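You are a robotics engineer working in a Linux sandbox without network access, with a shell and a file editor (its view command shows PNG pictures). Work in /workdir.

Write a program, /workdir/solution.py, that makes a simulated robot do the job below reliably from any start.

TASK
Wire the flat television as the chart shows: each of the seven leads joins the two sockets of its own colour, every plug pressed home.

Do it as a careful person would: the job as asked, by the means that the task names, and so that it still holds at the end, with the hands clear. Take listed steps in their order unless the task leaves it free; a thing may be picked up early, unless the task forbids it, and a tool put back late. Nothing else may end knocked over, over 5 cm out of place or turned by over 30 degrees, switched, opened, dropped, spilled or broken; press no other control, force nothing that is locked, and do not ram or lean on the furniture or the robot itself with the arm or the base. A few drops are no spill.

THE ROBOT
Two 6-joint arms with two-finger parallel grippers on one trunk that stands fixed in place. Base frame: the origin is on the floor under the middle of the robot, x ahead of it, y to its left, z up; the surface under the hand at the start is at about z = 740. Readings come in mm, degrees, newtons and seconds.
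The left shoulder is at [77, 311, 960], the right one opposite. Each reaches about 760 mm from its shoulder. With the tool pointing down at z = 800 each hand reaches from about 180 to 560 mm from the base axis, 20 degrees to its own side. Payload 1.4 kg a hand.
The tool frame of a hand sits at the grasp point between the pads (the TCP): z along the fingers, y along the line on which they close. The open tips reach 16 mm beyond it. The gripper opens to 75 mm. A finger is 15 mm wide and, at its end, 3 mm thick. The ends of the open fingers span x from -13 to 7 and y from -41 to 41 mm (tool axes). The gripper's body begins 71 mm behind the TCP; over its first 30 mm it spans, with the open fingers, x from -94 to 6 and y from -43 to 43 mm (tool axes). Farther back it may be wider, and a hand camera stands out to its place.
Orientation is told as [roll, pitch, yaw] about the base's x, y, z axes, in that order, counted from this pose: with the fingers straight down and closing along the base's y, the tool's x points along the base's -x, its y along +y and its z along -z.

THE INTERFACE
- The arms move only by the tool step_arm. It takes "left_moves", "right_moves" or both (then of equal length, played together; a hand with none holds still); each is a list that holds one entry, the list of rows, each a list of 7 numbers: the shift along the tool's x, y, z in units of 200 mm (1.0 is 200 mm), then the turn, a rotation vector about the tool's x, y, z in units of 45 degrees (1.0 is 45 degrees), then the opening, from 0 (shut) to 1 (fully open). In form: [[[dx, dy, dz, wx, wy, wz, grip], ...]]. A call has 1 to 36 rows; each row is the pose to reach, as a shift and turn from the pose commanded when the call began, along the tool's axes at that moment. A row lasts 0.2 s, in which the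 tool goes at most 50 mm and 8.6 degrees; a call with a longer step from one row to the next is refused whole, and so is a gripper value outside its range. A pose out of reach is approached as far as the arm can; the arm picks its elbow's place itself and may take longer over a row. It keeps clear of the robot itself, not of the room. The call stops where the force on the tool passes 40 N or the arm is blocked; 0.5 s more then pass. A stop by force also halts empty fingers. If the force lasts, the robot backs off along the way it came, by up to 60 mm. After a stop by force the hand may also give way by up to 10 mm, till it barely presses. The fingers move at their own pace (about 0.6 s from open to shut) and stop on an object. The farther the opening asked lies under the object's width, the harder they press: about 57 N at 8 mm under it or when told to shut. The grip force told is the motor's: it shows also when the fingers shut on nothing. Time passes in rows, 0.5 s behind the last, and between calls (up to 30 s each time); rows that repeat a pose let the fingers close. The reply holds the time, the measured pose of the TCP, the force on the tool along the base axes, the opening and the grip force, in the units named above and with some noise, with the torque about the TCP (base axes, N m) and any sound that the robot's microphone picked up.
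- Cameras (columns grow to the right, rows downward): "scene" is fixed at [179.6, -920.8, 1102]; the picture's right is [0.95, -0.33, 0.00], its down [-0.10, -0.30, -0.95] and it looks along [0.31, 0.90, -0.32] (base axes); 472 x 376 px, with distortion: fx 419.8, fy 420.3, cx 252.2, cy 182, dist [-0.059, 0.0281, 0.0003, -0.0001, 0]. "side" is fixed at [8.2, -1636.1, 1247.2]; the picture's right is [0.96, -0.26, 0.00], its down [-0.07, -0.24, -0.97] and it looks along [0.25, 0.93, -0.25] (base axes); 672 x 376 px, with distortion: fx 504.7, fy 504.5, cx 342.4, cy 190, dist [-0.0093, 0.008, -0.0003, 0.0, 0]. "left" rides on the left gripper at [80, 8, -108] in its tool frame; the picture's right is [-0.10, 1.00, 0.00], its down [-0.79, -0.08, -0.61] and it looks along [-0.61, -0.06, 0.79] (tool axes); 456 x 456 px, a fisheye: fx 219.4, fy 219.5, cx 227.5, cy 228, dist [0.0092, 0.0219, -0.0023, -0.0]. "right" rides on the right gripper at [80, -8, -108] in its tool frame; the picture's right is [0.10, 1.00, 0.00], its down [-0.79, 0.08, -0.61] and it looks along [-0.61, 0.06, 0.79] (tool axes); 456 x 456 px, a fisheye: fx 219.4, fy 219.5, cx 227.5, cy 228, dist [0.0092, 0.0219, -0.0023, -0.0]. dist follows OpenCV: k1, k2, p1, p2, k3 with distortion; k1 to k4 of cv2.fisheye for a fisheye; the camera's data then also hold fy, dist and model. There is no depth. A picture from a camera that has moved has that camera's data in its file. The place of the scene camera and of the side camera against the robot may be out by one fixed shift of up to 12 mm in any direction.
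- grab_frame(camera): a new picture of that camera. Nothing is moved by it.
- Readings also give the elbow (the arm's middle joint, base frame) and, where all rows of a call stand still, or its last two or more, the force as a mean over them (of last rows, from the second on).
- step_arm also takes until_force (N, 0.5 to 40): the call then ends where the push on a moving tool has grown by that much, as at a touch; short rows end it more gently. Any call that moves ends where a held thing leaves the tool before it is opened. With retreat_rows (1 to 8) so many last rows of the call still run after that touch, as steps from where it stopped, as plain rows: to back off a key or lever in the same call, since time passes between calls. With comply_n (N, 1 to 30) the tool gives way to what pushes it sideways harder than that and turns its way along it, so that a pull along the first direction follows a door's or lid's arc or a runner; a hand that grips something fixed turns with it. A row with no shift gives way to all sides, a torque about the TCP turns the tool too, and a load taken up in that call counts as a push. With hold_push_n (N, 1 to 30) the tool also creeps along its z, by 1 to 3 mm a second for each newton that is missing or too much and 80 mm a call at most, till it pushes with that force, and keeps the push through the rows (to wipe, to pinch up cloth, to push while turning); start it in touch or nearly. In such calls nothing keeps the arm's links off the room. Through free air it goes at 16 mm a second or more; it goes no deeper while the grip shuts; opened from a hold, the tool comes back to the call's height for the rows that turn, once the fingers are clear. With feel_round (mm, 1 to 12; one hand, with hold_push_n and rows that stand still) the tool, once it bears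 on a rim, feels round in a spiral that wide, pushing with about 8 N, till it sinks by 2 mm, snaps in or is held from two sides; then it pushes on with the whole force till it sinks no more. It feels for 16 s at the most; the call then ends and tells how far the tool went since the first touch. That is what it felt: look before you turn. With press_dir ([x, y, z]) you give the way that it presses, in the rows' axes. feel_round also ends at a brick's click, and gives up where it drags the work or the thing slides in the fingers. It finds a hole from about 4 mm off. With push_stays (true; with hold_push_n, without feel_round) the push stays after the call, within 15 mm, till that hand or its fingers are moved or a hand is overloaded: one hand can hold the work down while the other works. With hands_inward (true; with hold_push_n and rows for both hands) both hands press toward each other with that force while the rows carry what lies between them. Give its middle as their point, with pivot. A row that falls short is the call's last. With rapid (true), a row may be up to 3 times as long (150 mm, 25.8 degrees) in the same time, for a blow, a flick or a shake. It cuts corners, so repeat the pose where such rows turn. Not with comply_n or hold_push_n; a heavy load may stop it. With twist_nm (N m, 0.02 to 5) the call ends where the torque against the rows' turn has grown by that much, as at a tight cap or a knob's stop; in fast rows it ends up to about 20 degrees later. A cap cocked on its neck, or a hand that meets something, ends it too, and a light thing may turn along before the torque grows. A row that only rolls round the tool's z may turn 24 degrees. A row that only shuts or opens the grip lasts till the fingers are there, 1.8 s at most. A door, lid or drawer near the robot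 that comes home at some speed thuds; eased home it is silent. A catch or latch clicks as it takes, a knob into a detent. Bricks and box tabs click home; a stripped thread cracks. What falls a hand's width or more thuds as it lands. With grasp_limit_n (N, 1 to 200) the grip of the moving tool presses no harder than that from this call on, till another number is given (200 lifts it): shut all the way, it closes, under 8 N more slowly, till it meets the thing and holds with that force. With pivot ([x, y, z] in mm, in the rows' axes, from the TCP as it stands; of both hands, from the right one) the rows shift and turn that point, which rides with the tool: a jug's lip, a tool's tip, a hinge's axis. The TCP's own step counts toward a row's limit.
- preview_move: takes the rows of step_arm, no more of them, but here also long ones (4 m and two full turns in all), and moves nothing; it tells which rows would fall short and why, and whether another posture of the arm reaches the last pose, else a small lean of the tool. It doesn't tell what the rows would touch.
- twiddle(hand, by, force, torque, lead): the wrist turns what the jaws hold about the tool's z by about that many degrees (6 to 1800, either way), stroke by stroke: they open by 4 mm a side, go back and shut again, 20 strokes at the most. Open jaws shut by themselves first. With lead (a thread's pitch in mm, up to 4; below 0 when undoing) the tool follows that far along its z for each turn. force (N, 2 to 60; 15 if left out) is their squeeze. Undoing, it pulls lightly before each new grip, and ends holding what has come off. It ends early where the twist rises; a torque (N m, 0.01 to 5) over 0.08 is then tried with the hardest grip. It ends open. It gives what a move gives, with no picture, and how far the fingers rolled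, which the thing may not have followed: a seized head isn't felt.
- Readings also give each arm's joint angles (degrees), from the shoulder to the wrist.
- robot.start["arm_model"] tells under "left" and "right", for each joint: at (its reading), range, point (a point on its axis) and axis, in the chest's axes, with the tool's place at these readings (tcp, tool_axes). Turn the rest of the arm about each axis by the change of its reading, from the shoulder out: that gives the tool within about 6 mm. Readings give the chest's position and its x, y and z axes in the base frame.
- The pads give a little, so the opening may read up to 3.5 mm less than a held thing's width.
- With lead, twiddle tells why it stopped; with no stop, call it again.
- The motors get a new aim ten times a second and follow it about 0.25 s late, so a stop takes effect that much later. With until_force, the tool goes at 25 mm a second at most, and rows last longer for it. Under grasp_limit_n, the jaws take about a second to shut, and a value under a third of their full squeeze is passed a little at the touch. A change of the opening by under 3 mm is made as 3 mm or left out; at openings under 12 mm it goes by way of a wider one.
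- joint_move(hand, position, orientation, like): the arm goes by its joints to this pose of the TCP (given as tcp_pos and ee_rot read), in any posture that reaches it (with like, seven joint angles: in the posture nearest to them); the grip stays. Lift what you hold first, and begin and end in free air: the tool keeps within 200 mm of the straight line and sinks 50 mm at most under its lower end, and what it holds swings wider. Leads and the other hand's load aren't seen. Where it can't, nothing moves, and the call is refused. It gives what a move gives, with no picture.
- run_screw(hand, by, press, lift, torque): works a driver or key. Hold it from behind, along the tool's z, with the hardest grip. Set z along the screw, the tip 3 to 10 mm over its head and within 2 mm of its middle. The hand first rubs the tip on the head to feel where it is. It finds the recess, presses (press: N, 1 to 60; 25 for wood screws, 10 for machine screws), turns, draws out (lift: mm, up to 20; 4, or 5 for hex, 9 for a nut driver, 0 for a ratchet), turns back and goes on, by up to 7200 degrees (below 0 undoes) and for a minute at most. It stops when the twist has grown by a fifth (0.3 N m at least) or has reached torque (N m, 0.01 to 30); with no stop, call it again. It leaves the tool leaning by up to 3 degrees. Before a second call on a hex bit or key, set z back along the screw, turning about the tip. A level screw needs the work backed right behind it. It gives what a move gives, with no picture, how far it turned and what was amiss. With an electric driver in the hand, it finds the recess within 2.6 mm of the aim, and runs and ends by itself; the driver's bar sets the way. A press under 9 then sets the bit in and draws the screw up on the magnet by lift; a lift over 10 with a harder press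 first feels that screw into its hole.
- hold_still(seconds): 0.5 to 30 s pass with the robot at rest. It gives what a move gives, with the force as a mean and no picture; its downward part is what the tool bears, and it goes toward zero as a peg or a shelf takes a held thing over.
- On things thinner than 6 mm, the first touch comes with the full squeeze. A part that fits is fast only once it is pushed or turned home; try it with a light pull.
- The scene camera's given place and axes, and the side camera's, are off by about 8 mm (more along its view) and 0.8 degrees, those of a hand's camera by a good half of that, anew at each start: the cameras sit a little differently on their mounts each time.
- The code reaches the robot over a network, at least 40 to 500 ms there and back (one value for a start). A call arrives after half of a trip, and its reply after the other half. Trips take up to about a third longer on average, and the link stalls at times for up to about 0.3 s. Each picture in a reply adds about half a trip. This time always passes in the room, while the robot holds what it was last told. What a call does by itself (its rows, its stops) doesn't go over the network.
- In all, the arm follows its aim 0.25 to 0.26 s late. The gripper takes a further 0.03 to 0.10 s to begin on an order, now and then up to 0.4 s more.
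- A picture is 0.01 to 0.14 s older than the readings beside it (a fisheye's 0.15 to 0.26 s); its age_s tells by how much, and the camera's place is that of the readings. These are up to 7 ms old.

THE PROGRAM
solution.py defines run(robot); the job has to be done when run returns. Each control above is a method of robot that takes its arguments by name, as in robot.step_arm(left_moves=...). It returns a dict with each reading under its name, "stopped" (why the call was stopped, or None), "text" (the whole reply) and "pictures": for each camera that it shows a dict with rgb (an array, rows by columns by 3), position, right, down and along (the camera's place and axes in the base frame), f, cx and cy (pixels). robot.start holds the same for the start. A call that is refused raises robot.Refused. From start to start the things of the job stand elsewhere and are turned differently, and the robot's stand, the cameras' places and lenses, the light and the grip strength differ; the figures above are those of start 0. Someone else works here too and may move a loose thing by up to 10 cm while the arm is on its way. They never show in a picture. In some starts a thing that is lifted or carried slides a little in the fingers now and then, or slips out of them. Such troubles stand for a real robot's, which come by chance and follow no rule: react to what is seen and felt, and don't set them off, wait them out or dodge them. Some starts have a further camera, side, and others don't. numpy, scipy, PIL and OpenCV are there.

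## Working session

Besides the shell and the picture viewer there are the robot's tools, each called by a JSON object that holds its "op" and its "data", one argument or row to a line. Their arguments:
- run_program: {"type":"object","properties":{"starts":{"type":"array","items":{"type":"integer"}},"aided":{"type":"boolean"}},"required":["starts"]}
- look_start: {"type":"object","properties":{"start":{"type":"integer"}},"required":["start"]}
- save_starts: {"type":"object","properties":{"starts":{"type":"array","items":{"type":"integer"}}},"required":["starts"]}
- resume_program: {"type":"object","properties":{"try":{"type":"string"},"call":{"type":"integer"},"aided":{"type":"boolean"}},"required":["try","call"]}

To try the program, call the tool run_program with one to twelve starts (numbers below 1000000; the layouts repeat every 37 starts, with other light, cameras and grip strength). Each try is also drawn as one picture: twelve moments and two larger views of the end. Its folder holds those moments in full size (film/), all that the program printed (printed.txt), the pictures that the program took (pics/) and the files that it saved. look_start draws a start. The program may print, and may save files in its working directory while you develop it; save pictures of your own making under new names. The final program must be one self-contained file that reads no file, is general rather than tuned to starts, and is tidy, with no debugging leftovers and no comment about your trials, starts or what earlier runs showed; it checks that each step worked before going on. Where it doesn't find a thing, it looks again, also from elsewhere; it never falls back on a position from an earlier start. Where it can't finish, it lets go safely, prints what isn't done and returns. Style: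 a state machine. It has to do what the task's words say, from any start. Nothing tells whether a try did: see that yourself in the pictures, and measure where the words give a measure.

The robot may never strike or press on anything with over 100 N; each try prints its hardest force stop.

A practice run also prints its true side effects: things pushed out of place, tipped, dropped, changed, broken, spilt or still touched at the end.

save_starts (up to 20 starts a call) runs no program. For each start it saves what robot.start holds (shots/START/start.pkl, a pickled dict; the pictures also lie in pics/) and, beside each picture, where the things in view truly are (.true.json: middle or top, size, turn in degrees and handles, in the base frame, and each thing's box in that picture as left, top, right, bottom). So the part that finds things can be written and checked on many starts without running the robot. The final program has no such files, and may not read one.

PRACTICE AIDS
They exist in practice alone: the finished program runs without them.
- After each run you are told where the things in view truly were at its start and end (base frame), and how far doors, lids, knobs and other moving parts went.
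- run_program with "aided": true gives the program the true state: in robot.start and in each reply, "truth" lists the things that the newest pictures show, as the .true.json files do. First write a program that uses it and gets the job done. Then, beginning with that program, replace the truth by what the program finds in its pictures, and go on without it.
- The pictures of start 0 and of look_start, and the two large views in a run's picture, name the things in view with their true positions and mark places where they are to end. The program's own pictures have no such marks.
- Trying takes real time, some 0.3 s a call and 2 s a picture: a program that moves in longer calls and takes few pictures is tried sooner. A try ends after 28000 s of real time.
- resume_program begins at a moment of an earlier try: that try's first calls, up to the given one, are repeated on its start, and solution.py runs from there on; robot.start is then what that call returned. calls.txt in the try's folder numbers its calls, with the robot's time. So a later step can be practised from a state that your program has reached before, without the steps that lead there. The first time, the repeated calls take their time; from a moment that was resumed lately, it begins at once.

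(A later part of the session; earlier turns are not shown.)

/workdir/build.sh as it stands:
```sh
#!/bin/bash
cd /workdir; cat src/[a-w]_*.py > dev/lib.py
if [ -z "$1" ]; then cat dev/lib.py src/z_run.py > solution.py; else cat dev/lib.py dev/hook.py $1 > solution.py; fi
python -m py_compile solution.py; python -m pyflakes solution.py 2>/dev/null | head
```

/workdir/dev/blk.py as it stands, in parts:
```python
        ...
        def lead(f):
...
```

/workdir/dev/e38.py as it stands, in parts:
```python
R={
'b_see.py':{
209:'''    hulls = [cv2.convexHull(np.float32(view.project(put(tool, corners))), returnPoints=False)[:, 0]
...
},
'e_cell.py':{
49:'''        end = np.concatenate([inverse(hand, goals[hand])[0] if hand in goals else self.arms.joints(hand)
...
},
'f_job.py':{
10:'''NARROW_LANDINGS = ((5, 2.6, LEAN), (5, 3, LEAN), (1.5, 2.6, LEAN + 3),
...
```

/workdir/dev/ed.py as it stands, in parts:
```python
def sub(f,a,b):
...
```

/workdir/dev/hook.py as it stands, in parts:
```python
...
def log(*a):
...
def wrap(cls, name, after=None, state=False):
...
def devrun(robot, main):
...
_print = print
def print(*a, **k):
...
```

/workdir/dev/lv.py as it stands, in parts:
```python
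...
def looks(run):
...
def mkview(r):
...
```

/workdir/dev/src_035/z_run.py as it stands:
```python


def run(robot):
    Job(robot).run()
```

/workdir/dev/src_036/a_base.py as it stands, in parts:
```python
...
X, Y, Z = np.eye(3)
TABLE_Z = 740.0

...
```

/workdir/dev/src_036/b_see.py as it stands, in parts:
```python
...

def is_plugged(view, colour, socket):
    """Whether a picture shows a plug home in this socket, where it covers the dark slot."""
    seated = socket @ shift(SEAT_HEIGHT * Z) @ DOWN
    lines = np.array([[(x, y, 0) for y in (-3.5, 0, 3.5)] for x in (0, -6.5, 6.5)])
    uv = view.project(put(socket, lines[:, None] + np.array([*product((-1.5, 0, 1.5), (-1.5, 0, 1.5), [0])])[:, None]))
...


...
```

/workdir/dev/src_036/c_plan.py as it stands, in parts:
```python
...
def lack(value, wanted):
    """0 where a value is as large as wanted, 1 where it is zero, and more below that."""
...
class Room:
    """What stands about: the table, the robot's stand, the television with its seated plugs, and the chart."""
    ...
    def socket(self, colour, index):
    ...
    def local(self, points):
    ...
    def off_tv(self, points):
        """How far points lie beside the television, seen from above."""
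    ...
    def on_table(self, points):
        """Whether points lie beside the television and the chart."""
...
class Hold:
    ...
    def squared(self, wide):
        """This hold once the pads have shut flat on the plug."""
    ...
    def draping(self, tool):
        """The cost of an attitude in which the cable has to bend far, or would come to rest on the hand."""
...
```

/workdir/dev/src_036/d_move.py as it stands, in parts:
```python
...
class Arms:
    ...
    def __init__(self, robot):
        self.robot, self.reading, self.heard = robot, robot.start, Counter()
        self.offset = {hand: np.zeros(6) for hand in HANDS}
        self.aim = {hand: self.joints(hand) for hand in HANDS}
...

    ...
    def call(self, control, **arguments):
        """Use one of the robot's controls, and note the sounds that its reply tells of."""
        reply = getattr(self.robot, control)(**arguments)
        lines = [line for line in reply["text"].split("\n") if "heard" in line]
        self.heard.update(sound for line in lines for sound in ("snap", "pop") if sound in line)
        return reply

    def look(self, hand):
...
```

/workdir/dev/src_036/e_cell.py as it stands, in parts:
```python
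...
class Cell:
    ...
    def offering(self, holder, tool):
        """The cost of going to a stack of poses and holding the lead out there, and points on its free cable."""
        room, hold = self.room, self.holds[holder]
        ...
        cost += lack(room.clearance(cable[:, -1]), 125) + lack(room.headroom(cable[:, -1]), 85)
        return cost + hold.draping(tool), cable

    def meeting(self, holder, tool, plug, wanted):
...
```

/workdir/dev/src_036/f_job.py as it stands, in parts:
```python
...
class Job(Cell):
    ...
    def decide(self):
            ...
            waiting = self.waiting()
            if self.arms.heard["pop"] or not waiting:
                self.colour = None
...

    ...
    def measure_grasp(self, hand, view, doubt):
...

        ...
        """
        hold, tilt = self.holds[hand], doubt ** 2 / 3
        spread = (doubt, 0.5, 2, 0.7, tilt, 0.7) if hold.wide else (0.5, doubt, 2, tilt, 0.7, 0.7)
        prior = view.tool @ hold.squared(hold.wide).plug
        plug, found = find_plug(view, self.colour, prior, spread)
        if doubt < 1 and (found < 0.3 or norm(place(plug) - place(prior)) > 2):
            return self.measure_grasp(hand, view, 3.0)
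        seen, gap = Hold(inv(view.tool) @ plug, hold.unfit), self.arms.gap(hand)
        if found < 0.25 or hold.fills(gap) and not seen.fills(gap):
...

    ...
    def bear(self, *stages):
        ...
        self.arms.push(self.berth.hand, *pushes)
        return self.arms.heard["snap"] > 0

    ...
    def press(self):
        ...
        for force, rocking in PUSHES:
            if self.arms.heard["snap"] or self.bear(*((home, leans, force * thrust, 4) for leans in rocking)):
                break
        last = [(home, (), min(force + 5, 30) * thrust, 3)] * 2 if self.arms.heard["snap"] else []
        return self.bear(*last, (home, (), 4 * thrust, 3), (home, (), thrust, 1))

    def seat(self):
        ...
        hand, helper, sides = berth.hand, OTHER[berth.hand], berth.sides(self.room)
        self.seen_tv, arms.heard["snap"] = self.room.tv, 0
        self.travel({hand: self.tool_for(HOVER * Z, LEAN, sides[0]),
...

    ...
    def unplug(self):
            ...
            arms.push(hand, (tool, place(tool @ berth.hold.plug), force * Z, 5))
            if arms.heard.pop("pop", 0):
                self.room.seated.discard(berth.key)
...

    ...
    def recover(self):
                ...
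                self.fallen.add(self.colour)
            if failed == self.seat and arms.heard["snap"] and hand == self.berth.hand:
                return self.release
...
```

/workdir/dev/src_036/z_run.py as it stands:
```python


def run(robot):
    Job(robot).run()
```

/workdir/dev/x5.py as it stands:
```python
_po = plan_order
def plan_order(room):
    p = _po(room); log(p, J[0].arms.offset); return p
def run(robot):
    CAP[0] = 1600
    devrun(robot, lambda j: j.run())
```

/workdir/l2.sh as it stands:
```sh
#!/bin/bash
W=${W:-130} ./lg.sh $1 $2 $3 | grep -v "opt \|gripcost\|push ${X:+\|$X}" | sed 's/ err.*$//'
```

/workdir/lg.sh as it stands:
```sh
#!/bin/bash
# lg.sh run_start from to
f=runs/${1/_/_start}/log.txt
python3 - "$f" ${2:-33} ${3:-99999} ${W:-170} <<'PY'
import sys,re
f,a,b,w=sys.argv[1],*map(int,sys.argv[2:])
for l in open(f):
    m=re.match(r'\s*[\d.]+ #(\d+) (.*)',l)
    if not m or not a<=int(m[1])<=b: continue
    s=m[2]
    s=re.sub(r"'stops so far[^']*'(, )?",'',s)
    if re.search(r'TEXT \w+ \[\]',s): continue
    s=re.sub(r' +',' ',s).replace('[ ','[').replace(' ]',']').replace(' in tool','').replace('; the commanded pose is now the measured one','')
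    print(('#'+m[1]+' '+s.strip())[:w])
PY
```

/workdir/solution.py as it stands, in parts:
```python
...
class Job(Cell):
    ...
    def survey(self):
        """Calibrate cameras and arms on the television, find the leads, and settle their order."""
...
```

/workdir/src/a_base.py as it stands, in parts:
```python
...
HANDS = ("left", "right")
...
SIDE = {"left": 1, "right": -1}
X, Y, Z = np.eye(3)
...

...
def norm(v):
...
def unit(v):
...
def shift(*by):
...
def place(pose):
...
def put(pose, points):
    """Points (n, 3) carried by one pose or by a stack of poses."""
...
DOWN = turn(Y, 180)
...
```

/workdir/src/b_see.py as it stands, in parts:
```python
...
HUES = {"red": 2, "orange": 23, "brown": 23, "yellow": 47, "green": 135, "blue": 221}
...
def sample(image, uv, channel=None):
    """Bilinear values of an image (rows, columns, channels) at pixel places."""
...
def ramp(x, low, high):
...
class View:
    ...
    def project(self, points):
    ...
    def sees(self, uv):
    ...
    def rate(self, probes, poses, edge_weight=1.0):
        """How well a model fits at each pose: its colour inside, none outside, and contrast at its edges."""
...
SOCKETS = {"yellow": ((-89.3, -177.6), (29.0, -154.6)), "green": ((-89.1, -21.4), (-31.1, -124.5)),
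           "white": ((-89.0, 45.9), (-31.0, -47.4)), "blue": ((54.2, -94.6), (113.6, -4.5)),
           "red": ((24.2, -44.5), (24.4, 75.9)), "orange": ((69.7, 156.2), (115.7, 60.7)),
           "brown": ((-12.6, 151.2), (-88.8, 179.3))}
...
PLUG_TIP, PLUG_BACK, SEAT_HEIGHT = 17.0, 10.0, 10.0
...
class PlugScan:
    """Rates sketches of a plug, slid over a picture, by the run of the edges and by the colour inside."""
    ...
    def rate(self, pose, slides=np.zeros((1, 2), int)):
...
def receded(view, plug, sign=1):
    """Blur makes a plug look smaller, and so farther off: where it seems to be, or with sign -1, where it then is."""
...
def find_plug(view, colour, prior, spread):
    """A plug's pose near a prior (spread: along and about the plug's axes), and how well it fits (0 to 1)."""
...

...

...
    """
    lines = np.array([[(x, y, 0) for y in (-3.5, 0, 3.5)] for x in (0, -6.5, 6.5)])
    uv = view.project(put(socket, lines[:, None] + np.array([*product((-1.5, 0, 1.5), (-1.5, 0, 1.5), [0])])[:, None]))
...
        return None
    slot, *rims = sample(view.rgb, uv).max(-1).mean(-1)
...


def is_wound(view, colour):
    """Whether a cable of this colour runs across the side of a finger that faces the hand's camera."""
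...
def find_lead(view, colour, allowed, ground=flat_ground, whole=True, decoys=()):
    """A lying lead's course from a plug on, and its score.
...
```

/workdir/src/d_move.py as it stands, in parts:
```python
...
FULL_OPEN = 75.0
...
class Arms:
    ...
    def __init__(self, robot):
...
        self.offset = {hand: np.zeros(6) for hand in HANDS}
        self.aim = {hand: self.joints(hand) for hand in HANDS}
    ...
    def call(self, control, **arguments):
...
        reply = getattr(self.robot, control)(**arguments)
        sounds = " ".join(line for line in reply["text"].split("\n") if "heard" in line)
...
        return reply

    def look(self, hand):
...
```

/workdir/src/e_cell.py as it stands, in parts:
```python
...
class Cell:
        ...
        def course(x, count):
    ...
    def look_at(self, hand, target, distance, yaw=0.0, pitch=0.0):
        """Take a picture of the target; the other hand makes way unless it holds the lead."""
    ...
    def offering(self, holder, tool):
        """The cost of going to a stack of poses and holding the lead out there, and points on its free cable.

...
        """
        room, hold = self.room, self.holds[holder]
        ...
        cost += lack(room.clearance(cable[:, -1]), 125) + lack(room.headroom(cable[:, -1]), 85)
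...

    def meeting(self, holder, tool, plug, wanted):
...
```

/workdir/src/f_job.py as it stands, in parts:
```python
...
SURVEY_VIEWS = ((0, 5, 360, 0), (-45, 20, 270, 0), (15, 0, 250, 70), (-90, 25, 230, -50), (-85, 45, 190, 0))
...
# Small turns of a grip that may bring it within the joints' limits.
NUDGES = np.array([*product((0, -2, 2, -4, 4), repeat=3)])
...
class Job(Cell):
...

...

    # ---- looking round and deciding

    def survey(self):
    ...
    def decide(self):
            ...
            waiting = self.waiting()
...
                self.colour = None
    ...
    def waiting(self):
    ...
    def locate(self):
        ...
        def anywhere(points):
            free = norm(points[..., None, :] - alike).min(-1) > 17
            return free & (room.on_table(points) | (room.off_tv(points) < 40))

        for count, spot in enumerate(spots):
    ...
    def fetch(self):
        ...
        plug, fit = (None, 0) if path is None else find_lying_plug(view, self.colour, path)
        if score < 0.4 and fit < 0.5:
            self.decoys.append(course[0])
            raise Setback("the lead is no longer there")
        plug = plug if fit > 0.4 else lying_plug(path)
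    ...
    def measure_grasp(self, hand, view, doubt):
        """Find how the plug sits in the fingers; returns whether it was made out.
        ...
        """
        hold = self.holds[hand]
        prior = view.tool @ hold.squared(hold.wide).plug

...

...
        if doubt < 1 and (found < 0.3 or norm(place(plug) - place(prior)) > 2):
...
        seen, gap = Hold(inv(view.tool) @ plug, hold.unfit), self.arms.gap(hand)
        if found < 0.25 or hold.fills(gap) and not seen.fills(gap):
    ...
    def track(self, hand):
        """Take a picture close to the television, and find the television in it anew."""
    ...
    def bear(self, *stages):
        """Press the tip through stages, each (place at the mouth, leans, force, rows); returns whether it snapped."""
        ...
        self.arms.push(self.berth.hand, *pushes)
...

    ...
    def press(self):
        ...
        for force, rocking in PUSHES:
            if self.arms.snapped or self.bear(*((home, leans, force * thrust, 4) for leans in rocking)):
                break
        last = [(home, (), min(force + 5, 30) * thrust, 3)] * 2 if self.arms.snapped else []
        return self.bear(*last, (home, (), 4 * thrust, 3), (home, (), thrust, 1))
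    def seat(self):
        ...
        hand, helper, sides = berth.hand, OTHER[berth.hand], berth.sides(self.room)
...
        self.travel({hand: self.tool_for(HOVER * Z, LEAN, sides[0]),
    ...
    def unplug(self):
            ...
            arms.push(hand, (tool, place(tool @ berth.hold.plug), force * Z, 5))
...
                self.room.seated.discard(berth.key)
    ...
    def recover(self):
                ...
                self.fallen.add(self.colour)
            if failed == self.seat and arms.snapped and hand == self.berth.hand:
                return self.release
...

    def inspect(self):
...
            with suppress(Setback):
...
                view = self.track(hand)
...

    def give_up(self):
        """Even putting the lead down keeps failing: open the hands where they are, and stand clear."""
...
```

```bash
cd /workdir && grep -n "^def lack" -A4 src/*.py && grep -n "heard" src/*.py dev/hook.py | cut -c1-150 && cat > dev/e37.py <<'E'
from ed import *
B,D,C,F=('../src/'+n for n in ('b_see.py','d_move.py','e_cell.py','f_job.py'))
s=open(B).read(); a=s.index('def is_plugged'); b=s.index('def is_wound')
s=s[:a]+'''def rate_plugged(view, colour, socket):
    """How much a picture shows a plug home in this socket: about 1 if so, below 0 if the dark slot lies open.

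    It is None if the socket is not in plain view.
    """
    lines = np.array([[(x, y, 0) for y in (-3.5, 0, 3.5)] for x in (0, -6.5, 6.5)])
    uv = view.project(put(socket, lines[:, None] + np.array([*product((-1.5, 0, 1.5), (-1.5, 0, 1.5), [0])])[:, None]))
    if not view.sees(uv).all() or norm(place(socket) - view.eye) > 350:
        return None
    slot, *rims = sample(view.rgb, uv).max(-1).mean(-1)
    plug, _ = find_plug(view, colour, socket @ shift(SEAT_HEIGHT * Z) @ DOWN, (1, 1, 1, 2, 2, 2))
    likeness = PlugScan(view, colour).rate(receded(view, plug))[0] + 0.2 * (colour == "white")
    return likeness / 0.55 - ramp((slot / np.minimum(*rims)).min(), 0.65, 0.45)


'''+s[b:]; open(B,'w').write(s)
sub(D,'''        self.robot, self.reading, self.heard = robot, robot.start, Counter()
''','''        self.robot, self.reading = robot, robot.start
        self.snapped, self.plugs_home = False, 0
''')
sub(D,'''        """Use one of the robot's controls, and note the sounds that its reply tells of."""''','''        """Use one of the robot's controls, and listen: a plug snaps as it goes home, and pops as it comes out."""''')
sub(D,'''        lines = [line for line in reply["text"].split("\\n") if "heard" in line]
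        self.heard.update(sound for line in lines for sound in ("snap", "pop") if sound in line)
''','''        sounds = " ".join(line for line in reply["text"].split("\\n") if "heard" in line)
        self.snapped |= "snap" in sounds
        self.plugs_home += sounds.count("snap") - sounds.count("pop")
''')
sub(C,'''        """The cost of going to a stack of poses and holding the lead out there, and points on its free cable."""''','''        """The cost of going to a stack of poses and holding the lead out there, and points on its free cable.

        A loose lead is best held well over the table, so that it would not fall to the floor if it slipped.
        """''')
sub(C,'''        return cost + hold.draping(tool), cable
''','''        return cost + hold.draping(tool) + 0.6 * lack(cable[..., 0].min(-1) - TABLE_EDGE, 150), cable
''')
sub('../src/a_base.py','TABLE_Z = 740.0','TABLE_Z, TABLE_EDGE = 740.0, 170.0')
sub(F,'''            if self.arms.heard["pop"] or not waiting:''','''            if self.plugs_out() or not waiting:''')
sub(F,'''    # ---- looking round and deciding
''','''    def plugs_out(self):
        """How many of the seated plugs were heard to come out again."""
        return max(len(self.room.seated) - self.arms.plugs_home, 0)

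    # ---- looking round and deciding
''')
sub(F,'''        return self.arms.heard["snap"] > 0''','''        return self.arms.snapped''')
sub(F,'''            if self.arms.heard["snap"] or self.bear(''','''            if self.arms.snapped or self.bear(''')
sub(F,'''* 2 if self.arms.heard["snap"] else []''','''* 2 if self.arms.snapped else []''')
sub(F,'''        self.seen_tv, arms.heard["snap"] = self.room.tv, 0''','''        self.seen_tv, arms.snapped = self.room.tv, False''')
sub(F,'''            if arms.heard.pop("pop", 0):''','''            if self.plugs_out():''')
sub(F,'''failed == self.seat and arms.heard["snap"] and''','''failed == self.seat and arms.snapped and''')
s=open(F).read(); a=s.index('    def inspect(self):'); b=s.index('    def give_up(self):')
s=s[:a]+'''    def inspect(self):
        """Look over the seated plugs; those are out that look so, and at least as many as were heard to come out."""
        room, ratings = self.room, {key: [0.8] for key in self.room.seated}
        for hand, (x, y, yaw, pitch) in product(HANDS, INSPECTION_VIEWS):
            self.arms.opening[hand], self.seen_tv = FULL_OPEN, room.tv
            with suppress(Setback):
                self.look_at(hand, put(room.tv, [(x, y * SIDE[hand], 0)])[0], 240, yaw * SIDE[hand], pitch)
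                view = self.track(hand)
                for (colour, index), seen in ratings.items():
                    rating = rate_plugged(view, colour, self.seen_tv @ shift(*SOCKETS[colour][index], 0))
                    seen += [] if rating is None else [rating]
        ranked = sorted((np.mean(seen), key) for key, seen in ratings.items())
        room.seated = {key for rating, key in ranked[self.plugs_out():] if rating > 0.1}
        self.arms.plugs_home = len(room.seated)
        return self.decide if self.waiting() else self.finish

'''+s[b:]; open(F,'w').write(s)
sub(F,'''# Small turns of a grip''','''# The views in which each hand looks over the seated plugs: the point that it looks at, yaw and pitch.
INSPECTION_VIEWS = ((50, 90, 0, 10), (-50, 110, 0, 20), (-50, 110, -60, 10), (50, 70, -60, 25))
# Small turns of a grip''')
sub(F,'''        hold, tilt = self.holds[hand], doubt ** 2 / 3
        spread = (doubt, 0.5, 2, 0.7, tilt, 0.7) if hold.wide else (0.5, doubt, 2, tilt, 0.7, 0.7)
        prior = view.tool @ hold.squared(hold.wide).plug
        plug, found = find_plug(view, self.colour, prior, spread)
        if doubt < 1 and (found < 0.3 or norm(place(plug) - place(prior)) > 2):
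            return self.measure_grasp(hand, view, 3.0)
''','''        hold = self.holds[hand]
        prior = view.tool @ hold.squared(hold.wide).plug

        def fit(play):
            tilt = play ** 2 / 3
            spread = (play, 0.5, 2, 0.7, tilt, 0.7) if hold.wide else (0.5, play, 2, tilt, 0.7, 0.7)
            return find_plug(view, self.colour, prior, spread)

        plug, found = fit(doubt)
        if doubt < 1 and (found < 0.3 or norm(place(plug) - place(prior)) > 2):
            slid, better = fit(3.0)
            plug, found = (slid, better) if better > found + 0.05 else (plug, found)
''')
E
cd dev && python e37.py && cd .. && grep -n "heard\[" src/*.py; grep -n "def lack" -A3 src/a_base.py | head -5
```

```text
src/c_plan.py:17:def lack(value, wanted):
src/c_plan.py-18-    """0 where a value is as large as wanted, 1 where it is zero, and more below that."""
src/c_plan.py-19-    return np.square(np.maximum(wanted - value, 0) / wanted)
src/c_plan.py-20-
src/c_plan.py-21-
src/d_move.py:36:        self.robot, self.reading, self.heard = robot, robot.start, Counter()
src/d_move.py:63:        lines = [line for line in reply["text"].split("\n") if "heard" in line]
src/d_move.py:64:        self.heard.update(sound for line in lines for sound in ("snap", "pop") if sound in line)
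src/f_job.py:94:            if self.arms.heard["pop"] or not waiting:
src/f_job.py:434:        return self.arms.heard["snap"] > 0
src/f_job.py:482:            if self.arms.heard["snap"] or self.bear(*((home, leans, force * thrust, 4) for leans in rocking)):
src/f_job.py:484:        last = [(home, (), min(force + 5, 30) * thrust, 3)] * 2 if self.arms.heard["snap"] else []
src/f_job.py:491:        self.seen_tv, arms.heard["snap"] = self.room.tv, 0
src/f_job.py:559:            if arms.heard.pop("pop", 0):
src/f_job.py:604:            if failed == self.seat and arms.heard["snap"] and hand == self.berth.hand:
src/f_job.py:633:        self.arms.heard["pop"], doubtful, sought = 0, set(self.room.seated), set()
```

```bash
cd /workdir && cat > dev/e38.py <<'E'
from ed import *
F='../src/f_job.py'
sub(F,'''            free = norm(points[..., None, :] - alike).min(-1) > 17
            return free & (room.on_table(points) | (room.off_tv(points) < 40))
''','''            """The sockets look like plugs of their colour, and the television's pale margin like a white lead."""
            free, off = norm(points[..., None, :] - alike).min(-1) > 17, room.off_tv(points)
            return free & (room.on_table(points) | (off < 40)) & ((colour != "white") | (np.abs(off + 11) > 14))
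''')
sub(F,'''        if score < 0.4 and fit < 0.5:
            self.decoys.append(course[0])
            raise''','''        self.decoys += [course[0]] * (score < 0.4 or self.in_a_row > 0)
        if score < 0.4 and fit < 0.5:
            raise''')
sub(F,'''        room.seated = {key for rating, key in ranked[self.plugs_out():] if rating > 0.1}
''','''        room.seated = {key for rating, key in ranked[self.plugs_out():] if rating > 0.1}
        self.setbacks.update(3 * [colour for colour, _ in ratings.keys() - room.seated])
''')
E
cd dev && python e38.py && cd .. && ./build.sh dev/x5.py && cat > dev/t_white.py <<'E'
from lv import *
for run in ('036_start51','036_start45','036_start42'):
    L=looks(run)
    for r in [r for r in L if r['state']=='inspect' or r['state']=='fetch' and r['n'] in (225,230,255,282,320,785,1004)][:9]:
        v=mkview(r); room=Room(); room.tv=r['tv']
        alike=[place(room.socket(n,i)) for n,i in product(SOCKETS,(0,1)) if HUES.get(n)==HUES.get('white')]
        def anywhere(points):
            free, off = norm(points[..., None, :] - alike).min(-1) > 17, room.off_tv(points)
            return free & (room.on_table(points) | (off < 40)) & (np.abs(off + 11) > 14)
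        p,s=find_lead(v,'white',anywhere,room.ground)
        print(run,r['n'],round(s,2),*( [] if p is None else [room.local(p[[0,-1]])[:,:2].round().tolist()]))
E
cd dev && python t_white.py
```

```text
036_start51 225 0.37 [[-103.0, 215.0], [-117.0, -21.0]]
036_start51 230 0.5 [[-121.0, -167.0], [-115.0, 69.0]]
036_start51 255 0.49 [[-122.0, -169.0], [-117.0, 67.0]]
036_start51 282 0.37 [[46.0, -175.0], [-9.0, 17.0]]
036_start51 320 0.35 [[-68.0, -56.0], [101.0, -190.0]]
036_start51 785 0.4 [[-32.0, -100.0], [131.0, -27.0]]
036_start51 1004 0.53 [[72.0, -0.0], [219.0, -53.0]]
036_start51 1030 0.6 [[-56.0, -123.0], [-16.0, 109.0]]
036_start51 1031 0.59 [[-56.0, -123.0], [11.0, 88.0]]
036_start45 865 0.64 [[-64.0, 57.0], [-57.0, -143.0]]
036_start45 866 0.62 [[-63.0, 57.0], [51.0, -132.0]]
036_start45 868 0.65 [[-138.0, 99.0], [-101.0, -124.0]]
036_start45 869 0.63 [[-139.0, 97.0], [-104.0, -121.0]]
036_start45 989 0.81 [[-63.0, -37.0], [-34.0, -268.0]]
036_start45 990 0.64 [[-61.0, -169.0], [-101.0, 57.0]]
036_start45 992 0.69 [[-136.0, 103.0], [-88.0, -113.0]]
036_start45 993 0.69 [[-68.0, -138.0], [19.0, -88.0]]
036_start45 995 0.62 [[-70.0, 104.0], [-107.0, -121.0]]
036_start42 763 0.58 [[-64.0, -105.0], [-105.0, 81.0]]
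036_start42 764 0.57 [[-91.0, 133.0], [-98.0, -99.0]]
036_start42 766 0.57 [[-70.0, 0.0], [95.0, -164.0]]
036_start42 767 0.57 [[-71.0, 0.0], [97.0, -160.0]]
036_start42 769 0.66 [[-68.0, -60.0], [-108.0, 47.0]]
036_start42 770 0.75 [[-87.0, 92.0], [-23.0, -50.0]]
```

```bash
cd /workdir && for r in "456 500" "991 1030" "1184 1232"; do X="hands\|opt\|rise" ./l2.sh 036_54 $r | cut -c1-150 | head -36; echo; done; R=228 S=400 N=3 RAW=1 python dev/lv.py 036_54:473-477,493,1009-1020,1201-1210
```

```text
#456 plug r 0.47 [18.4 2.5 6.3] -90 1 d [1.3 2.5 -1.4 2.8 -0.5 1.4]
#456 plug r 0.40 [13. 3.7 15.] -99 0 d [10. 3.7 3.9 2.6 -9. 0.4]
#456 SETBACK the plug sits badly in the fingers
#456 RECOVER white right {'right': (-99, 7, 'w')}
#456 TAKE_OVER white left 40 ('left', ('white', 0), -90, True) {'right': (-99, 7, 'w')}
#456 pass 0.00 [376. -14. 945.] [112. 58. 83.] [-5. 64. 146.]
#458 plug r 0.53 [13.7 2.9 13.5] -99 -1 d [-1.5 2.9 -0.5 3. -0. -1.]
#458 plug r 0.56 [14.4 2.8 12.4] -98 0 d [-2.8 2.8 -1. 3. 1. -0.5]
#470 grip left 0 gap 12.3 z [357.1 -16.1 948.9]
#471 grip right 26.0 gap 25.8 z [379.5 -14.6 949.4]
#473 plug l 0.62 [3.5 0.2 14.4] 40 -90 d [0.2 1.3 1.5 -0. 0.6 0.2]
#473 plug l 0.61 [0.8 -0.1 17.5] 35 -89 d [-0.1 5.4 2.3 -4.7 0.4 0.5]
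#473 SEAT white left ('left', ('white', 0), -90, True) {'left': (35, 0, 'n')}
#476 plug l 0.43 [2.6 2.4 20.] 35 -90 d [2.4 -0. 3. 0. 0.3 0.3]
#476 plug l 0.62 [-6. 1.6 33.] 33 87 d [1.6 14.5 8.7 -2.2 2. -2.8]
#476 SETBACK the plug has shifted in the fingers
#476 RECOVER white left {'left': (33, -9, 'n')}
#476 TAKE_OVER white right -90 ('left', ('white', 0), -90, False) {'left': (33, -9, 'n')}
#476 pass 0.02 [375. -58. 971.] [-43. 52. 113.] [101. 40. 120.]
#478 plug l 0.38 [-6.8 -0.9 33.1] 33 -90 d [-0.9 0.8 -0.3 0. -0.9 0.3]
#490 grip right 0 gap 0.0 z [403.7 -83.8 937.6]
#491 grip right 26.0 gap 25.9 z [403.6 -83.6 937.8]
#492 SETBACK the plug is not well between the fingers
#492 RECOVER white right {'left': (33, -9, 'n')}
#493 TAKE_OVER white right -90 ('left', ('white', 0), -90, True) {'left': (33, -9, 'n')}
#493 pass 0.00 [355. -117. 935.] [-43. 52. 122.] [92. 48. 113.]
#495 plug l 0.30 [-7.7 -1.1 35.2] 33 -89 d [-1.1 1.8 1.3 0.1 0.2 0.6]
#495 plug l 0.22 [-10.9 -1.4 42.] 40 -89 d [-1.4 8.2 5.2 6.9 0.5 0.8]

#991 plug l 0.64 [16.9 0.1 9.3] -91 0 d [1.4 0.1 0.8 0.5 0.1 0.2]
#991 TAKE_OVER white right 52 ('right', ('white', 0), 90, False) {'left': (-91, 11, 'w')}
#991 pass 0.17 [361. -25. 969.] [-97. 33. -52.] [4. 84. -123.]
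#994 plug l 0.82 [19.1 0.7 6.4] -92 -1 d [-3. 0.7 -2.2 1.8 -0.6 -1.4]
#994 plug l 0.93 [18.5 0.6 7.4] -94 -2 d [-1.9 0.6 -1.6 1.4 -3.1 -1.9]
#1006 grip right 0 gap 12.6 z [340.1 -18.9 959.6]
#1007 grip left 26.0 gap 25.6 z [364.8 -24.1 974.]
#1009 plug r 0.82 [3.6 -0.1 13.1] 52 -89 d [-0.1 0.1 0.4 -0. 1.4 0.7]
#1009 SEAT white right ('right', ('white', 0), 90, False) {'right': (52, 3, 'n')}
#1012 plug r 0.53 [3.6 1. 13.1] 52 -90 d [1. 0. 0. 0. 3.8 0.4]
#1012 tip [-9.9 -3.8 36.6] h 31.0 rot [-9.7 16.1 1.2]
#1014 tv 0.23 [433.8 21.2 786.1 -3.3 -0. -3.9]
#1014 SETBACK the sockets cannot be made out
#1014 RECOVER white right {'right': (52, 2, 'n')}
#1015 SEAT white right ('right', ('white', 0), 90, False) {'right': (52, 2, 'n')}
#1018 tv 0.42 [434.3 16.5 782.1 0.9 -0.2 -2.4]
#1018 plug r 0.36 [3.3 1.3 12.9] 52 89 d [1.3 0. -0.4 0. 1.9 -1.4]
#1018 tip [-3.6 -7. 39.1] h 37.2 rot [-13.7 15.3 3.5]
#1020 tv 0.25 [434.6 37.2 781. -3.7 -2.6 -5.7]
#1020 plug r 0.34 [2.1 1.4 12.] 52 89 d [1.4 0. -1.5 -0. 5.2 -1.3]
#1020 plug r 0.35 [-8.4 1.9 26.5] 60 90 d [1.9 17.9 -0.7 7.6 1.7 -0.1]
#1020 SETBACK the plug has shifted in the fingers
#1020 RECOVER white right {'right': (60, 6, 'n')}
#1021 TAKE_OVER white left -90 ('right', ('white', 0), 90, False) {'right': (60, 6, 'n')}
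#1021 pass 0.06 [273. -28. 910.] [122. 54. 79.] [-41. 37. 134.]
#1023 plug r 0.27 [-10.6 1.1 27.3] 60 -90 d [1.1 1.8 -1.6 0.1 1.3 0.2]
#1023 plug r 0.24 [-16.3 1.6 38.2] 62 -90 d [1.6 14. -0.9 2.9 0. 0.2]

#1184 plug l 0.91 [17.5 0.5 5.7] -90 0 d [-1. 0.5 -1.1 -1. -0.2 0.1]
#1184 TAKE_OVER white right 52 ('right', ('white', 0), 90, False) {'left': (-90, 12, 'w')}
#1184 pass 0.13 [375. -11. 948.] [-105. 61. -50.] [-9. 79. -151.]
#1186 plug l 0.57 [19. -0.5 3.4] -90 3 d [-2.3 -0.5 -1.5 -2.8 0. 3.2]
#1186 plug l 0.55 [20.6 -0.5 1.] -88 3 d [-4.8 -0.5 -3.1 -2.2 2. 3.5]
#1198 grip right 0 gap 12.3 z [352.7 -0.8 935.]
#1199 grip left 26.0 gap 25.6 z [379.9 -7.2 949.7]
#1201 plug r 0.71 [5.9 -0.1 15.1] 51 -89 d [-0.1 0.1 3.4 0. 0.7 0.9]
#1201 plug r 0.79 [5.7 -0.1 15.5] 52 -89 d [-0.1 0.4 3.6 1.3 0.6 0.9]
#1201 SEAT white right ('right', ('white', 0), 90, False) {'right': (52, -1, 'n')}
#1204 tv 0.36 [435.2 18. 781.5 1.1 -0.3 -2.4]
#1204 plug r 0.59 [5.7 0.1 15.5] 52 -89 d [0.1 0. -0. 0. 0.6 0.7]
#1204 tip [-4.4 -9. 44.2] h 41.8 rot [-12.6 15.1 1.3]
#1206 tv 0.15 [377. 202.5 767.1 -2.7 -0.3 17.4]
#1206 SETBACK the sockets cannot be made out
#1206 RECOVER white right {'right': (52, -1, 'n')}
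#1206 SEAT white right ('right', ('white', 0), 90, False) {'right': (52, -1, 'n')}
#1209 plug r 0.62 [5.7 -0.4 15.5] 52 -89 d [-0.4 0. 0. 0. -0.1 0.6]
#1209 tip [1.7 -0.8 40.3] h 41.3 rot [-12.6 14.8 1.8]
#1211 tv 0.16 [399.6 199.5 775.6 0. -3. 10.1]
#1211 SETBACK the sockets cannot be made out
#1211 RECOVER white right {'right': (52, -1, 'n')}
#1211 TAKE_OVER white left -90 ('right', ('white', 0), 90, True) {'right': (52, -1, 'n')}
#1211 pass 0.09 [392. 20. 941.] [22. 54. 51.] [-105. 51. 169.]
#1213 plug r 0.51 [4.8 0. 16.6] 52 -89 d [0. 1.4 -0.1 0. -1.1 0.6]
#1225 grip left 0 gap 10.7 z [391.9 42.9 898.8]
#1226 grip right 26.0 gap 25.9 z [386.5 17.7 926.8]
#1228 plug l 0.55 [21.2 -0.4 4.5] -90 4 d [-2.3 -0.4 -2.4 0.7 0.1 3.7]
#1228 plug l 0.69 [22.3 -0. 2.] -84 -2 d [-4.7 -0. -3.6 0.3 6.6 -2.2]
#1228 SETBACK the plug sits badly in the fingers
#1228 RECOVER white left {'left': (-84, 18, 'w')}
#1228 TAKE_OVER white right 40 ('right', ('white', 0), 90, True) {'left': (-84, 18, 'w')}
#1228 pass 0.00 [343. 14. 924.] [-114. 50. 160.] [33. 41. 60.]
#1230 plug l 0.56 [22.3 -0.1 2.1] -84 -2 d [0.1 -0.1 0.1 1.5 0. -1.9]
```

View /workdir/v/a.png

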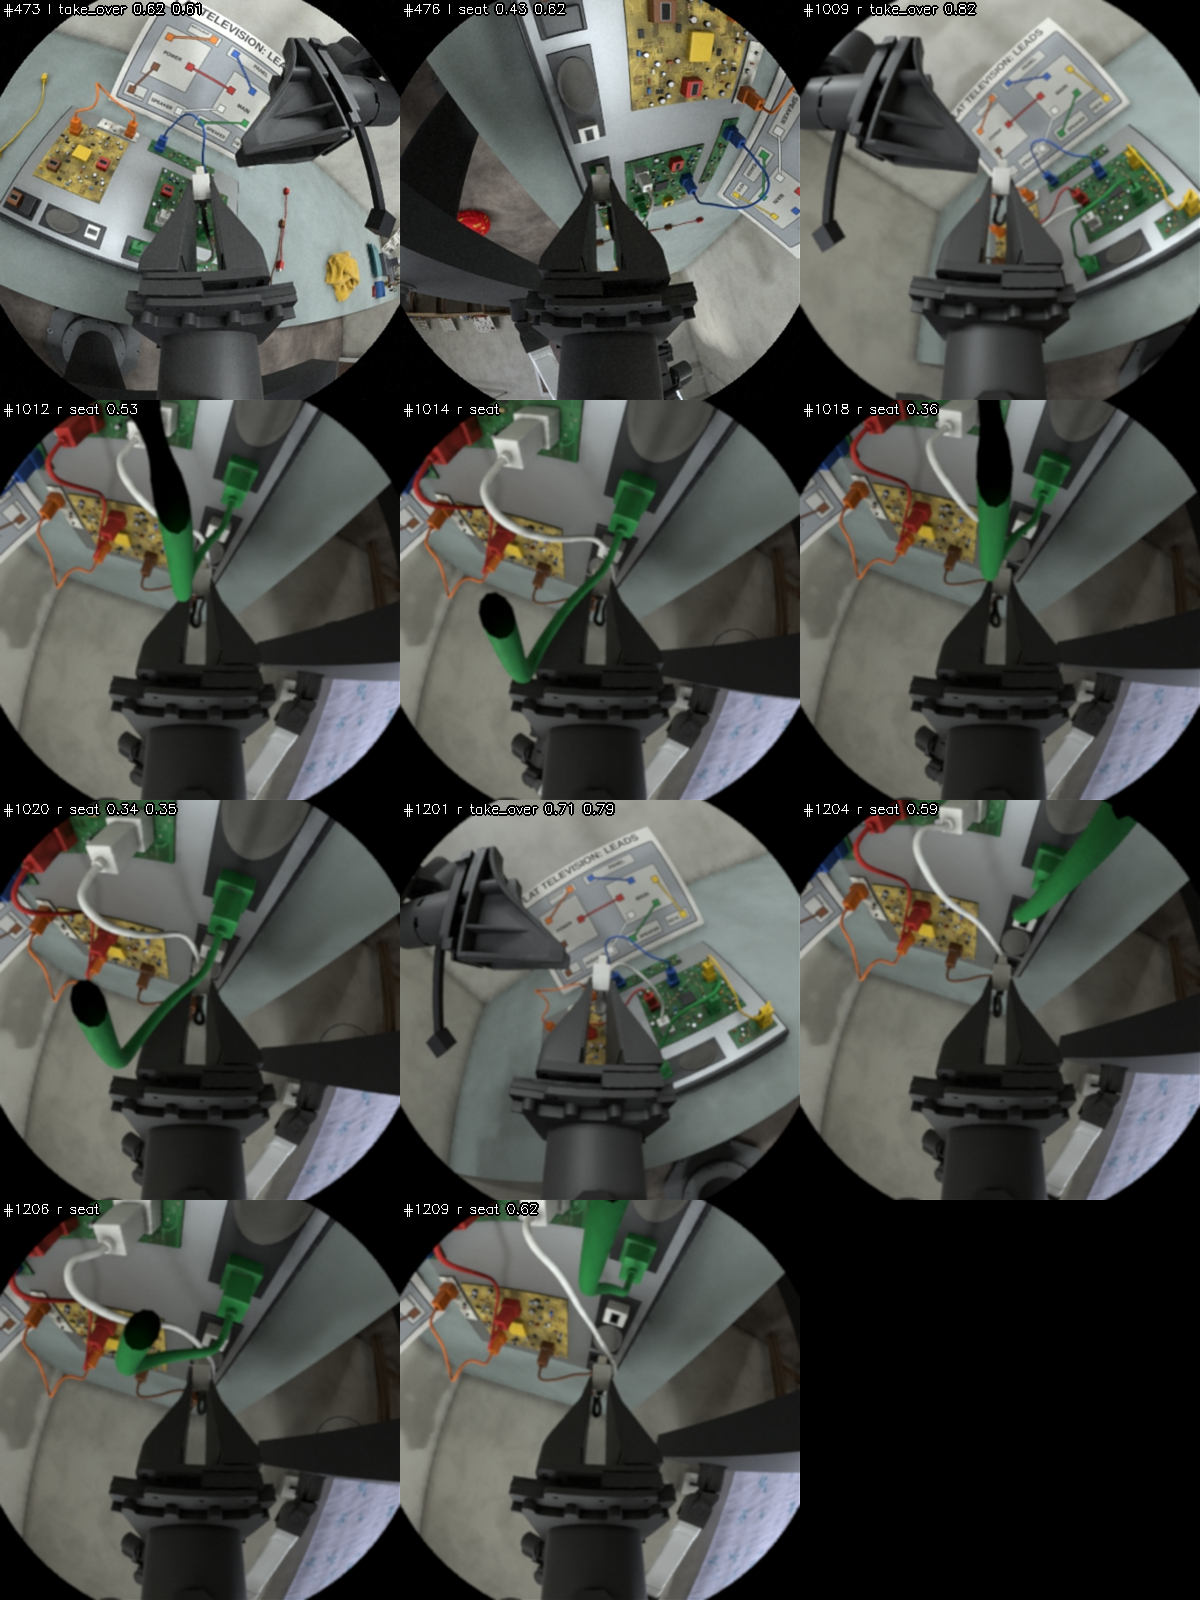

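```bash
cd /workdir && cat > dev/e39.py <<'E'
from ed import *
F='../src/f_job.py'
sub(F,'''            return find_plug(view, self.colour, prior, spread)

        plug, found = fit(doubt)
        if doubt < 1 and (found < 0.3 or norm(place(plug) - place(prior)) > 2):
            slid, better = fit(3.0)
            plug, found = (slid, better) if better > found + 0.05 else (plug, found)
''','''            return find_plug(view, self.colour, prior, spread)

        plug, found = fit(doubt)
        if doubt < 1 and (found < 0.3 or norm(place(plug - prior)) > 2):
            slid, better = fit(3.0)
            farther = place(slid - prior) @ unit(place(prior) - view.eye)
            if better > found + 0.04 + np.square(farther / 25):
                plug, found = slid, better
''')
E
cd dev && python e39.py && cd .. && X="hands\|opt\|rise" ./l2.sh 036_40 222 262 | cut -c1-150 | head -50;  X="hands\|opt\|rise\|plug [lr]" ./l2.sh 036_40 319 445 | cut -c1-130 | head -60
```

```text
#223 plug l 0.08 [-6.6 -5.2 47.6] 42 -11 d [19.7 27.9 14.7 16.4 12.8 23.5]
#223 plug l 0.26 [-32.4 -7.6 27.5] 25 81 d [25.1 26.1 -17.6 -22.3 3.5 -63.1]
#224 grip left 0 gap 12.0 z [328.1 -44.4 910.5]
#225 plug l 0.33 [0.7 0.4 12.6] 46 -89 d [0.4 2.4 -2.2 -0.2 1.8 0.8]
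#225 SEAT white left ('left', ('white', 1), -90, False) {'right': (-91, 11, 'w'), 'left': (46, 5, 'n')}
#228 plug l 0.35 [1. 1.5 13.] 46 -90 d [1.5 0. 0.4 0. 1. 0.1]
#228 tip [0.5 4.9 42.9] h 43.1 rot [-11.2 14.2 2.7]
#230 plug l 0.45 [1. -0. 12.9] 46 90 d [-0. 0. -0. 0. 0.4 -0.2]
#230 tip [-4.2 1.3 9.9] h 7.4 rot [-11.3 13.8 2.]
#232 plug l 0.41 [0.1 -1.3 12.1] 46 87 d [-1.3 0. -1.3 0. -3.1 -2.6]
#232 tip [-4.6 -3.8 9.] h 6.5 rot [-14.7 14.1 4.2]
#234 ENTER [-5. -2.6 0.5] (14.0, 12.0) [13.4 5. -12.2] False
#237 plug l 0.40 [0.5 -2.4 12.5] 46 88 d [-2.4 -0. 0.6 0. -4.6 -2.5]
#237 plug l 0.34 [-1. -2.5 14.2] 36 87 d [-2.5 2.3 0.7 -10.7 -5. -3.]
#237 SETBACK the plug has shifted in the fingers
#237 RECOVER white left {'right': (-91, 11, 'w'), 'left': (36, 4, 'n')}
#238 TAKE_HANGING white left 52 ('left', ('white', 1), -90, False) {'right': (-91, 11, 'w'), 'left': (36, 4, 'n')}
#238 offer 0.59 [335. -112. 1106.] [43. 33. 115.]
#238 lower left [327. -55. 926.] [-107. 36. 2.]
#240 grip left 44.0 gap 43.9 z [331.4 -58.4 938.6]
#244 plug l 0.14 [30.1 69.3 69.2] 39 15 d [-7.8 -7.9 -32.4 8. 13.7 43.3]
#244 plug l 0.24 [98.5 40.1 46.9] 15 20 d [-74.8 -12.6 6.6 -7.9 36.8 49.6]
#244 plug l 0.26 [98.2 40. 45.5] 15 20 d [-75.7 -12.9 5.5 -7.9 36.8 49.7]
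#246 plug l 0.29 [96.4 34.8 80.5] 70 -21 d [-27. 49.8 22.1 -8. -19. -40.1]
#246 plug l 0.31 [87.6 35.6 82.1] 96 1 d [-20.9 46.8 16.2 -24.9 -40.5 -22.8]
#246 plug l 0.27 [89.7 34.6 79.7] 99 2 d [-23.6 48.8 16.3 -25.8 -43.1 -22.8]
#246 SETBACK the hanging plug is not to be seen
#246 RECOVER white left {'right': (-91, 11, 'w')}
#247 TAKE_HANGING white left 52 ('left', ('white', 1), -90, False) {'right': (-91, 11, 'w')}
#247 offer 0.61 [369. -113. 1115.] [43. 33. 84.]
#250 plug l 0.12 [34.1 67.4 64.4] 36 8 d [-10.1 -11.5 -32.3 4.4 19.6 65.4]
#250 plug l 0.16 [53.6 33.4 119.6] 26 24 d [-23.8 31.9 17.8 -26.2 -10.9 -93.8]
#250 plug l 0.34 [97.4 69.9 53.3] 24 18 d [-32.4 -54.8 9.8 -21.8 -27.8 -95.3]
#252 plug l 0.28 [100.5 43.9 71.6] 66 -23 d [-53.5 17.7 18.5 2. -14.3 -12.]
#252 plug l 0.18 [103.4 43.3 69.8] 81 -25 d [-56.7 17.7 19.7 1.9 -30.7 -15.8]
#252 plug l 0.13 [103.1 41.8 64.3] 98 -18 d [-61. 18.3 16. 1. -47.2 -10.3]
#252 SETBACK the hanging plug is not to be seen
#252 RECOVER white left {'right': (-91, 11, 'w')}
#253 TAKE_HANGING white left 52 ('left', ('white', 1), -90, False) {'right': (-91, 11, 'w')}
#253 offer 0.62 [334. -128. 1114.] [39. 36. 87.]
#256 plug l 0.54 [31.4 -99.4 91.1] 59 -74 d [-7. 31. -19.5 4.2 -7.5 -45.1]
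#256 plug l 0.16 [56.8 -77.7 142.1] 89 51 d [24.3 23.5 32.3 31.4 -49.8 -98.9]
#256 plug l 0.32 [65.7 -64.9 94.4] 44 52 d [-6.8 -8.5 9.2 -25. -52.9 -75.2]
#256 offer 1.21 [349. -193. 1089.] [42. 30. 137.]
#259 plug l 0.20 [42.7 9.8 46.5] 38 76 d [-20.3 -8. -22.9 12.5 18.3 54.6]
#259 plug l 0.37 [38.3 10.3 71.6] 34 -89 d [2. -16.1 -13.7 16.7 22. 69.6]
#259 plug l 0.26 [101. 15.7 66.5] 103 14 d [-33.1 -5.1 37.6 -14. -41.7 -3.2]
#261 plug l 0.37 [6.7 -97.7 127.3] 73 -48 d [44.7 34.5 -21.2 12.2 -9.8 -37.5]
#261 plug l 0.20 [85.7 -85.1 109.4] 44 57 d [-9.5 16.4 37.7 -11.5 16.4 -115.1]
#261 plug l 0.32 [91.1 -75.5 85.4] 121 16 d [-31. 2.9 30.4 -39.1 -57.2 7.5]
#319 TAKE_HANGING white left 52 ('left', ('white', 1), -90, False) {'right': (-87, 11, 'w')}
#319 offer 0.69 [334. -53. 1113.] [67. 74. 126.]
#322 offer 1.40 [330. -76. 1093.] [67. 71. 118.]
#325 offer 1.39 [323. -52. 1107.] [68. 69. 109.]
#328 offer 1.44 [319. -54. 1166.] [75. 76. 106.]
#331 offer 1.38 [329. -38. 1117.] [72. 70. 103.]
#334 offer 1.40 [330. -53. 1153.] [69. 69. 102.]
#337 offer 1.38 [321. -27. 1138.] [70. 63. 100.]
#340 offer 1.36 [314. -32. 1129.] [69. 56. 99.]
#343 offer 1.38 [267. -73. 1204.] [68. 65. 63.]
#346 RECOVER white left {'right': (-87, 11, 'w')}
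#347 TAKE_OVER white left 52 ('left', ('white', 0), -90, False) {'right': (-87, 11, 'w')}
#347 pass 0.12 [334. -60. 1088.] [90. 52. 100.] [-47. 45. 120.]
#361 grip left 0 gap 12.2 z [308.2 -47. 1092.3]
#362 grip right 26.0 gap 25.9 z [333.6 -63.5 1085.7]
#364 TAKE_HANGING white right 64 ('left', ('white', 0), -90, False) {'left': (52, 1, 'n')}
#364 offer 0.49 [426. 75. 1093.] [-21. 36. 108.]
#370 TEXT step_arm ['right hand out of reach, approached as far as the arm can: row 2 (row 2: the arm would meet the other arm; sh
#371 SETBACK a move was stopped (out of reach)
#371 RECOVER white right {'left': (52, 1, 'n')}
#372 TEXT step_arm ['right hand out of reach, approached as far as the arm can: row 1 (row 1: the arm would meet the other arm; sh
#373 TAKE_HANGING white right 64 ('left', ('white', 0), -90, False) {'left': (52, 1, 'n')}
#373 offer 0.47 [432. 6. 1100.] [-34. 35. 109.]
#374 TEXT step_arm ['right hand out of reach, approached as far as the arm can: row 1 (row 1: the arm would meet the other arm; sh
#376 SETBACK a move was stopped (out of reach)
#376 RECOVER white right {'left': (52, 1, 'n')}
#377 TAKE_HANGING white right 64 ('left', ('white', 0), -90, False) {'left': (52, 1, 'n')}
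#377 offer 0.43 [345. -5. 1149.] [-44. 42. 117.]
#380 offer 1.80 [361. -45. 1132.] [-21. 49. 125.]
#383 offer 1.88 [348. -43. 1114.] [-10. 48. 135.]
#386 offer 1.64 [349. -61. 1109.] [-23. 44. 127.]
#389 offer 1.96 [368. -86. 1104.] [-19. 51. 129.]
#392 offer 1.61 [361. -77. 1106.] [-23. 47. 129.]
#401 offer 1.65 [349. -54. 1106.] [-28. 47. 118.]
#404 offer 1.77 [354. -51. 1106.] [-21. 53. 118.]
#407 offer 1.70 [338. -45. 1109.] [-22. 56. 119.]
#410 RECOVER white right {'left': (52, 1, 'n')}
#411 TAKE_HANGING white right 64 ('left', ('white', 0), -90, False) {'left': (52, 1, 'n')}
#411 offer 0.46 [378. 98. 1138.] [-25. 38. 101.]
#418 offer 1.49 [540. 210. 1153.] [-5. 43. 111.]
#421 offer 1.39 [496. 185. 1143.] [-6. 41. 122.]
#424 offer 1.39 [486. 226. 1150.] [5. 39. 129.]
#427 offer 1.39 [472. 238. 1156.] [14. 39. 138.]
#430 offer 1.40 [483. 230. 1154.] [20. 42. 137.]
#433 offer 1.37 [488. 186. 1145.] [15. 40. 144.]
#436 offer 1.37 [490. 178. 1147.] [21. 44. 153.]
#439 offer 1.37 [493. 187. 1145.] [21. 44. 151.]
#442 RECOVER white right {'left': (52, 1, 'n')}
#443 LAY_DOWN white right ('left', ('white', 0), -90, False) {'left': (52, 1, 'n')}
```

```bash
cd /workdir && cat dev/x5.py; cat >> dev/hook.py <<'E'
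_rp = rate_plugged
def rate_plugged(view, colour, socket):
    r = _rp(view, colour, socket)
    if r is not None: view.rec.setdefault('rated', []).append((colour, int(np.argmin([norm(place(socket) - place(J[0].room.socket(colour, i))) for i in (0, 1)])), r))
    return r
def _insp(s, r):
    R = {}
    for l in LOOKS[-16:]:
        for c, i, v in l.get('rated', []) if l['state'] == 'inspect' else []: R.setdefault(c[:3] + str(i), []).append(v)
    log(' RATED', len(s.room.seated), ' '.join(f'{k}:{np.mean(v):.2f}/{len(v)}' for k, v in sorted(R.items(), key=lambda kv: np.mean(kv[1]))))
wrap(Job, 'inspect', _insp)
E
cat > dev/x6.py <<'E'
def run(robot):
    def main(j):
        j.survey(); j.room.seated = {(c, i) for c in SOCKETS for i in (0, 1) if c != 'white'}; j.arms.plugs_home = 11
        j.inspect(); _print(sorted(j.room.seated))
    devrun(robot, main)
E
./build.sh dev/x6.py && tail -3 solution.py
```

```text
_po = plan_order
def plan_order(room):
    p = _po(room); log(p, J[0].arms.offset); return p
def run(robot):
    CAP[0] = 1600
    devrun(robot, lambda j: j.run())
        j.survey(); j.room.seated = {(c, i) for c in SOCKETS for i in (0, 1) if c != 'white'}; j.arms.plugs_home = 11
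        j.inspect(); _print(sorted(j.room.seated))
    devrun(robot, main)
```

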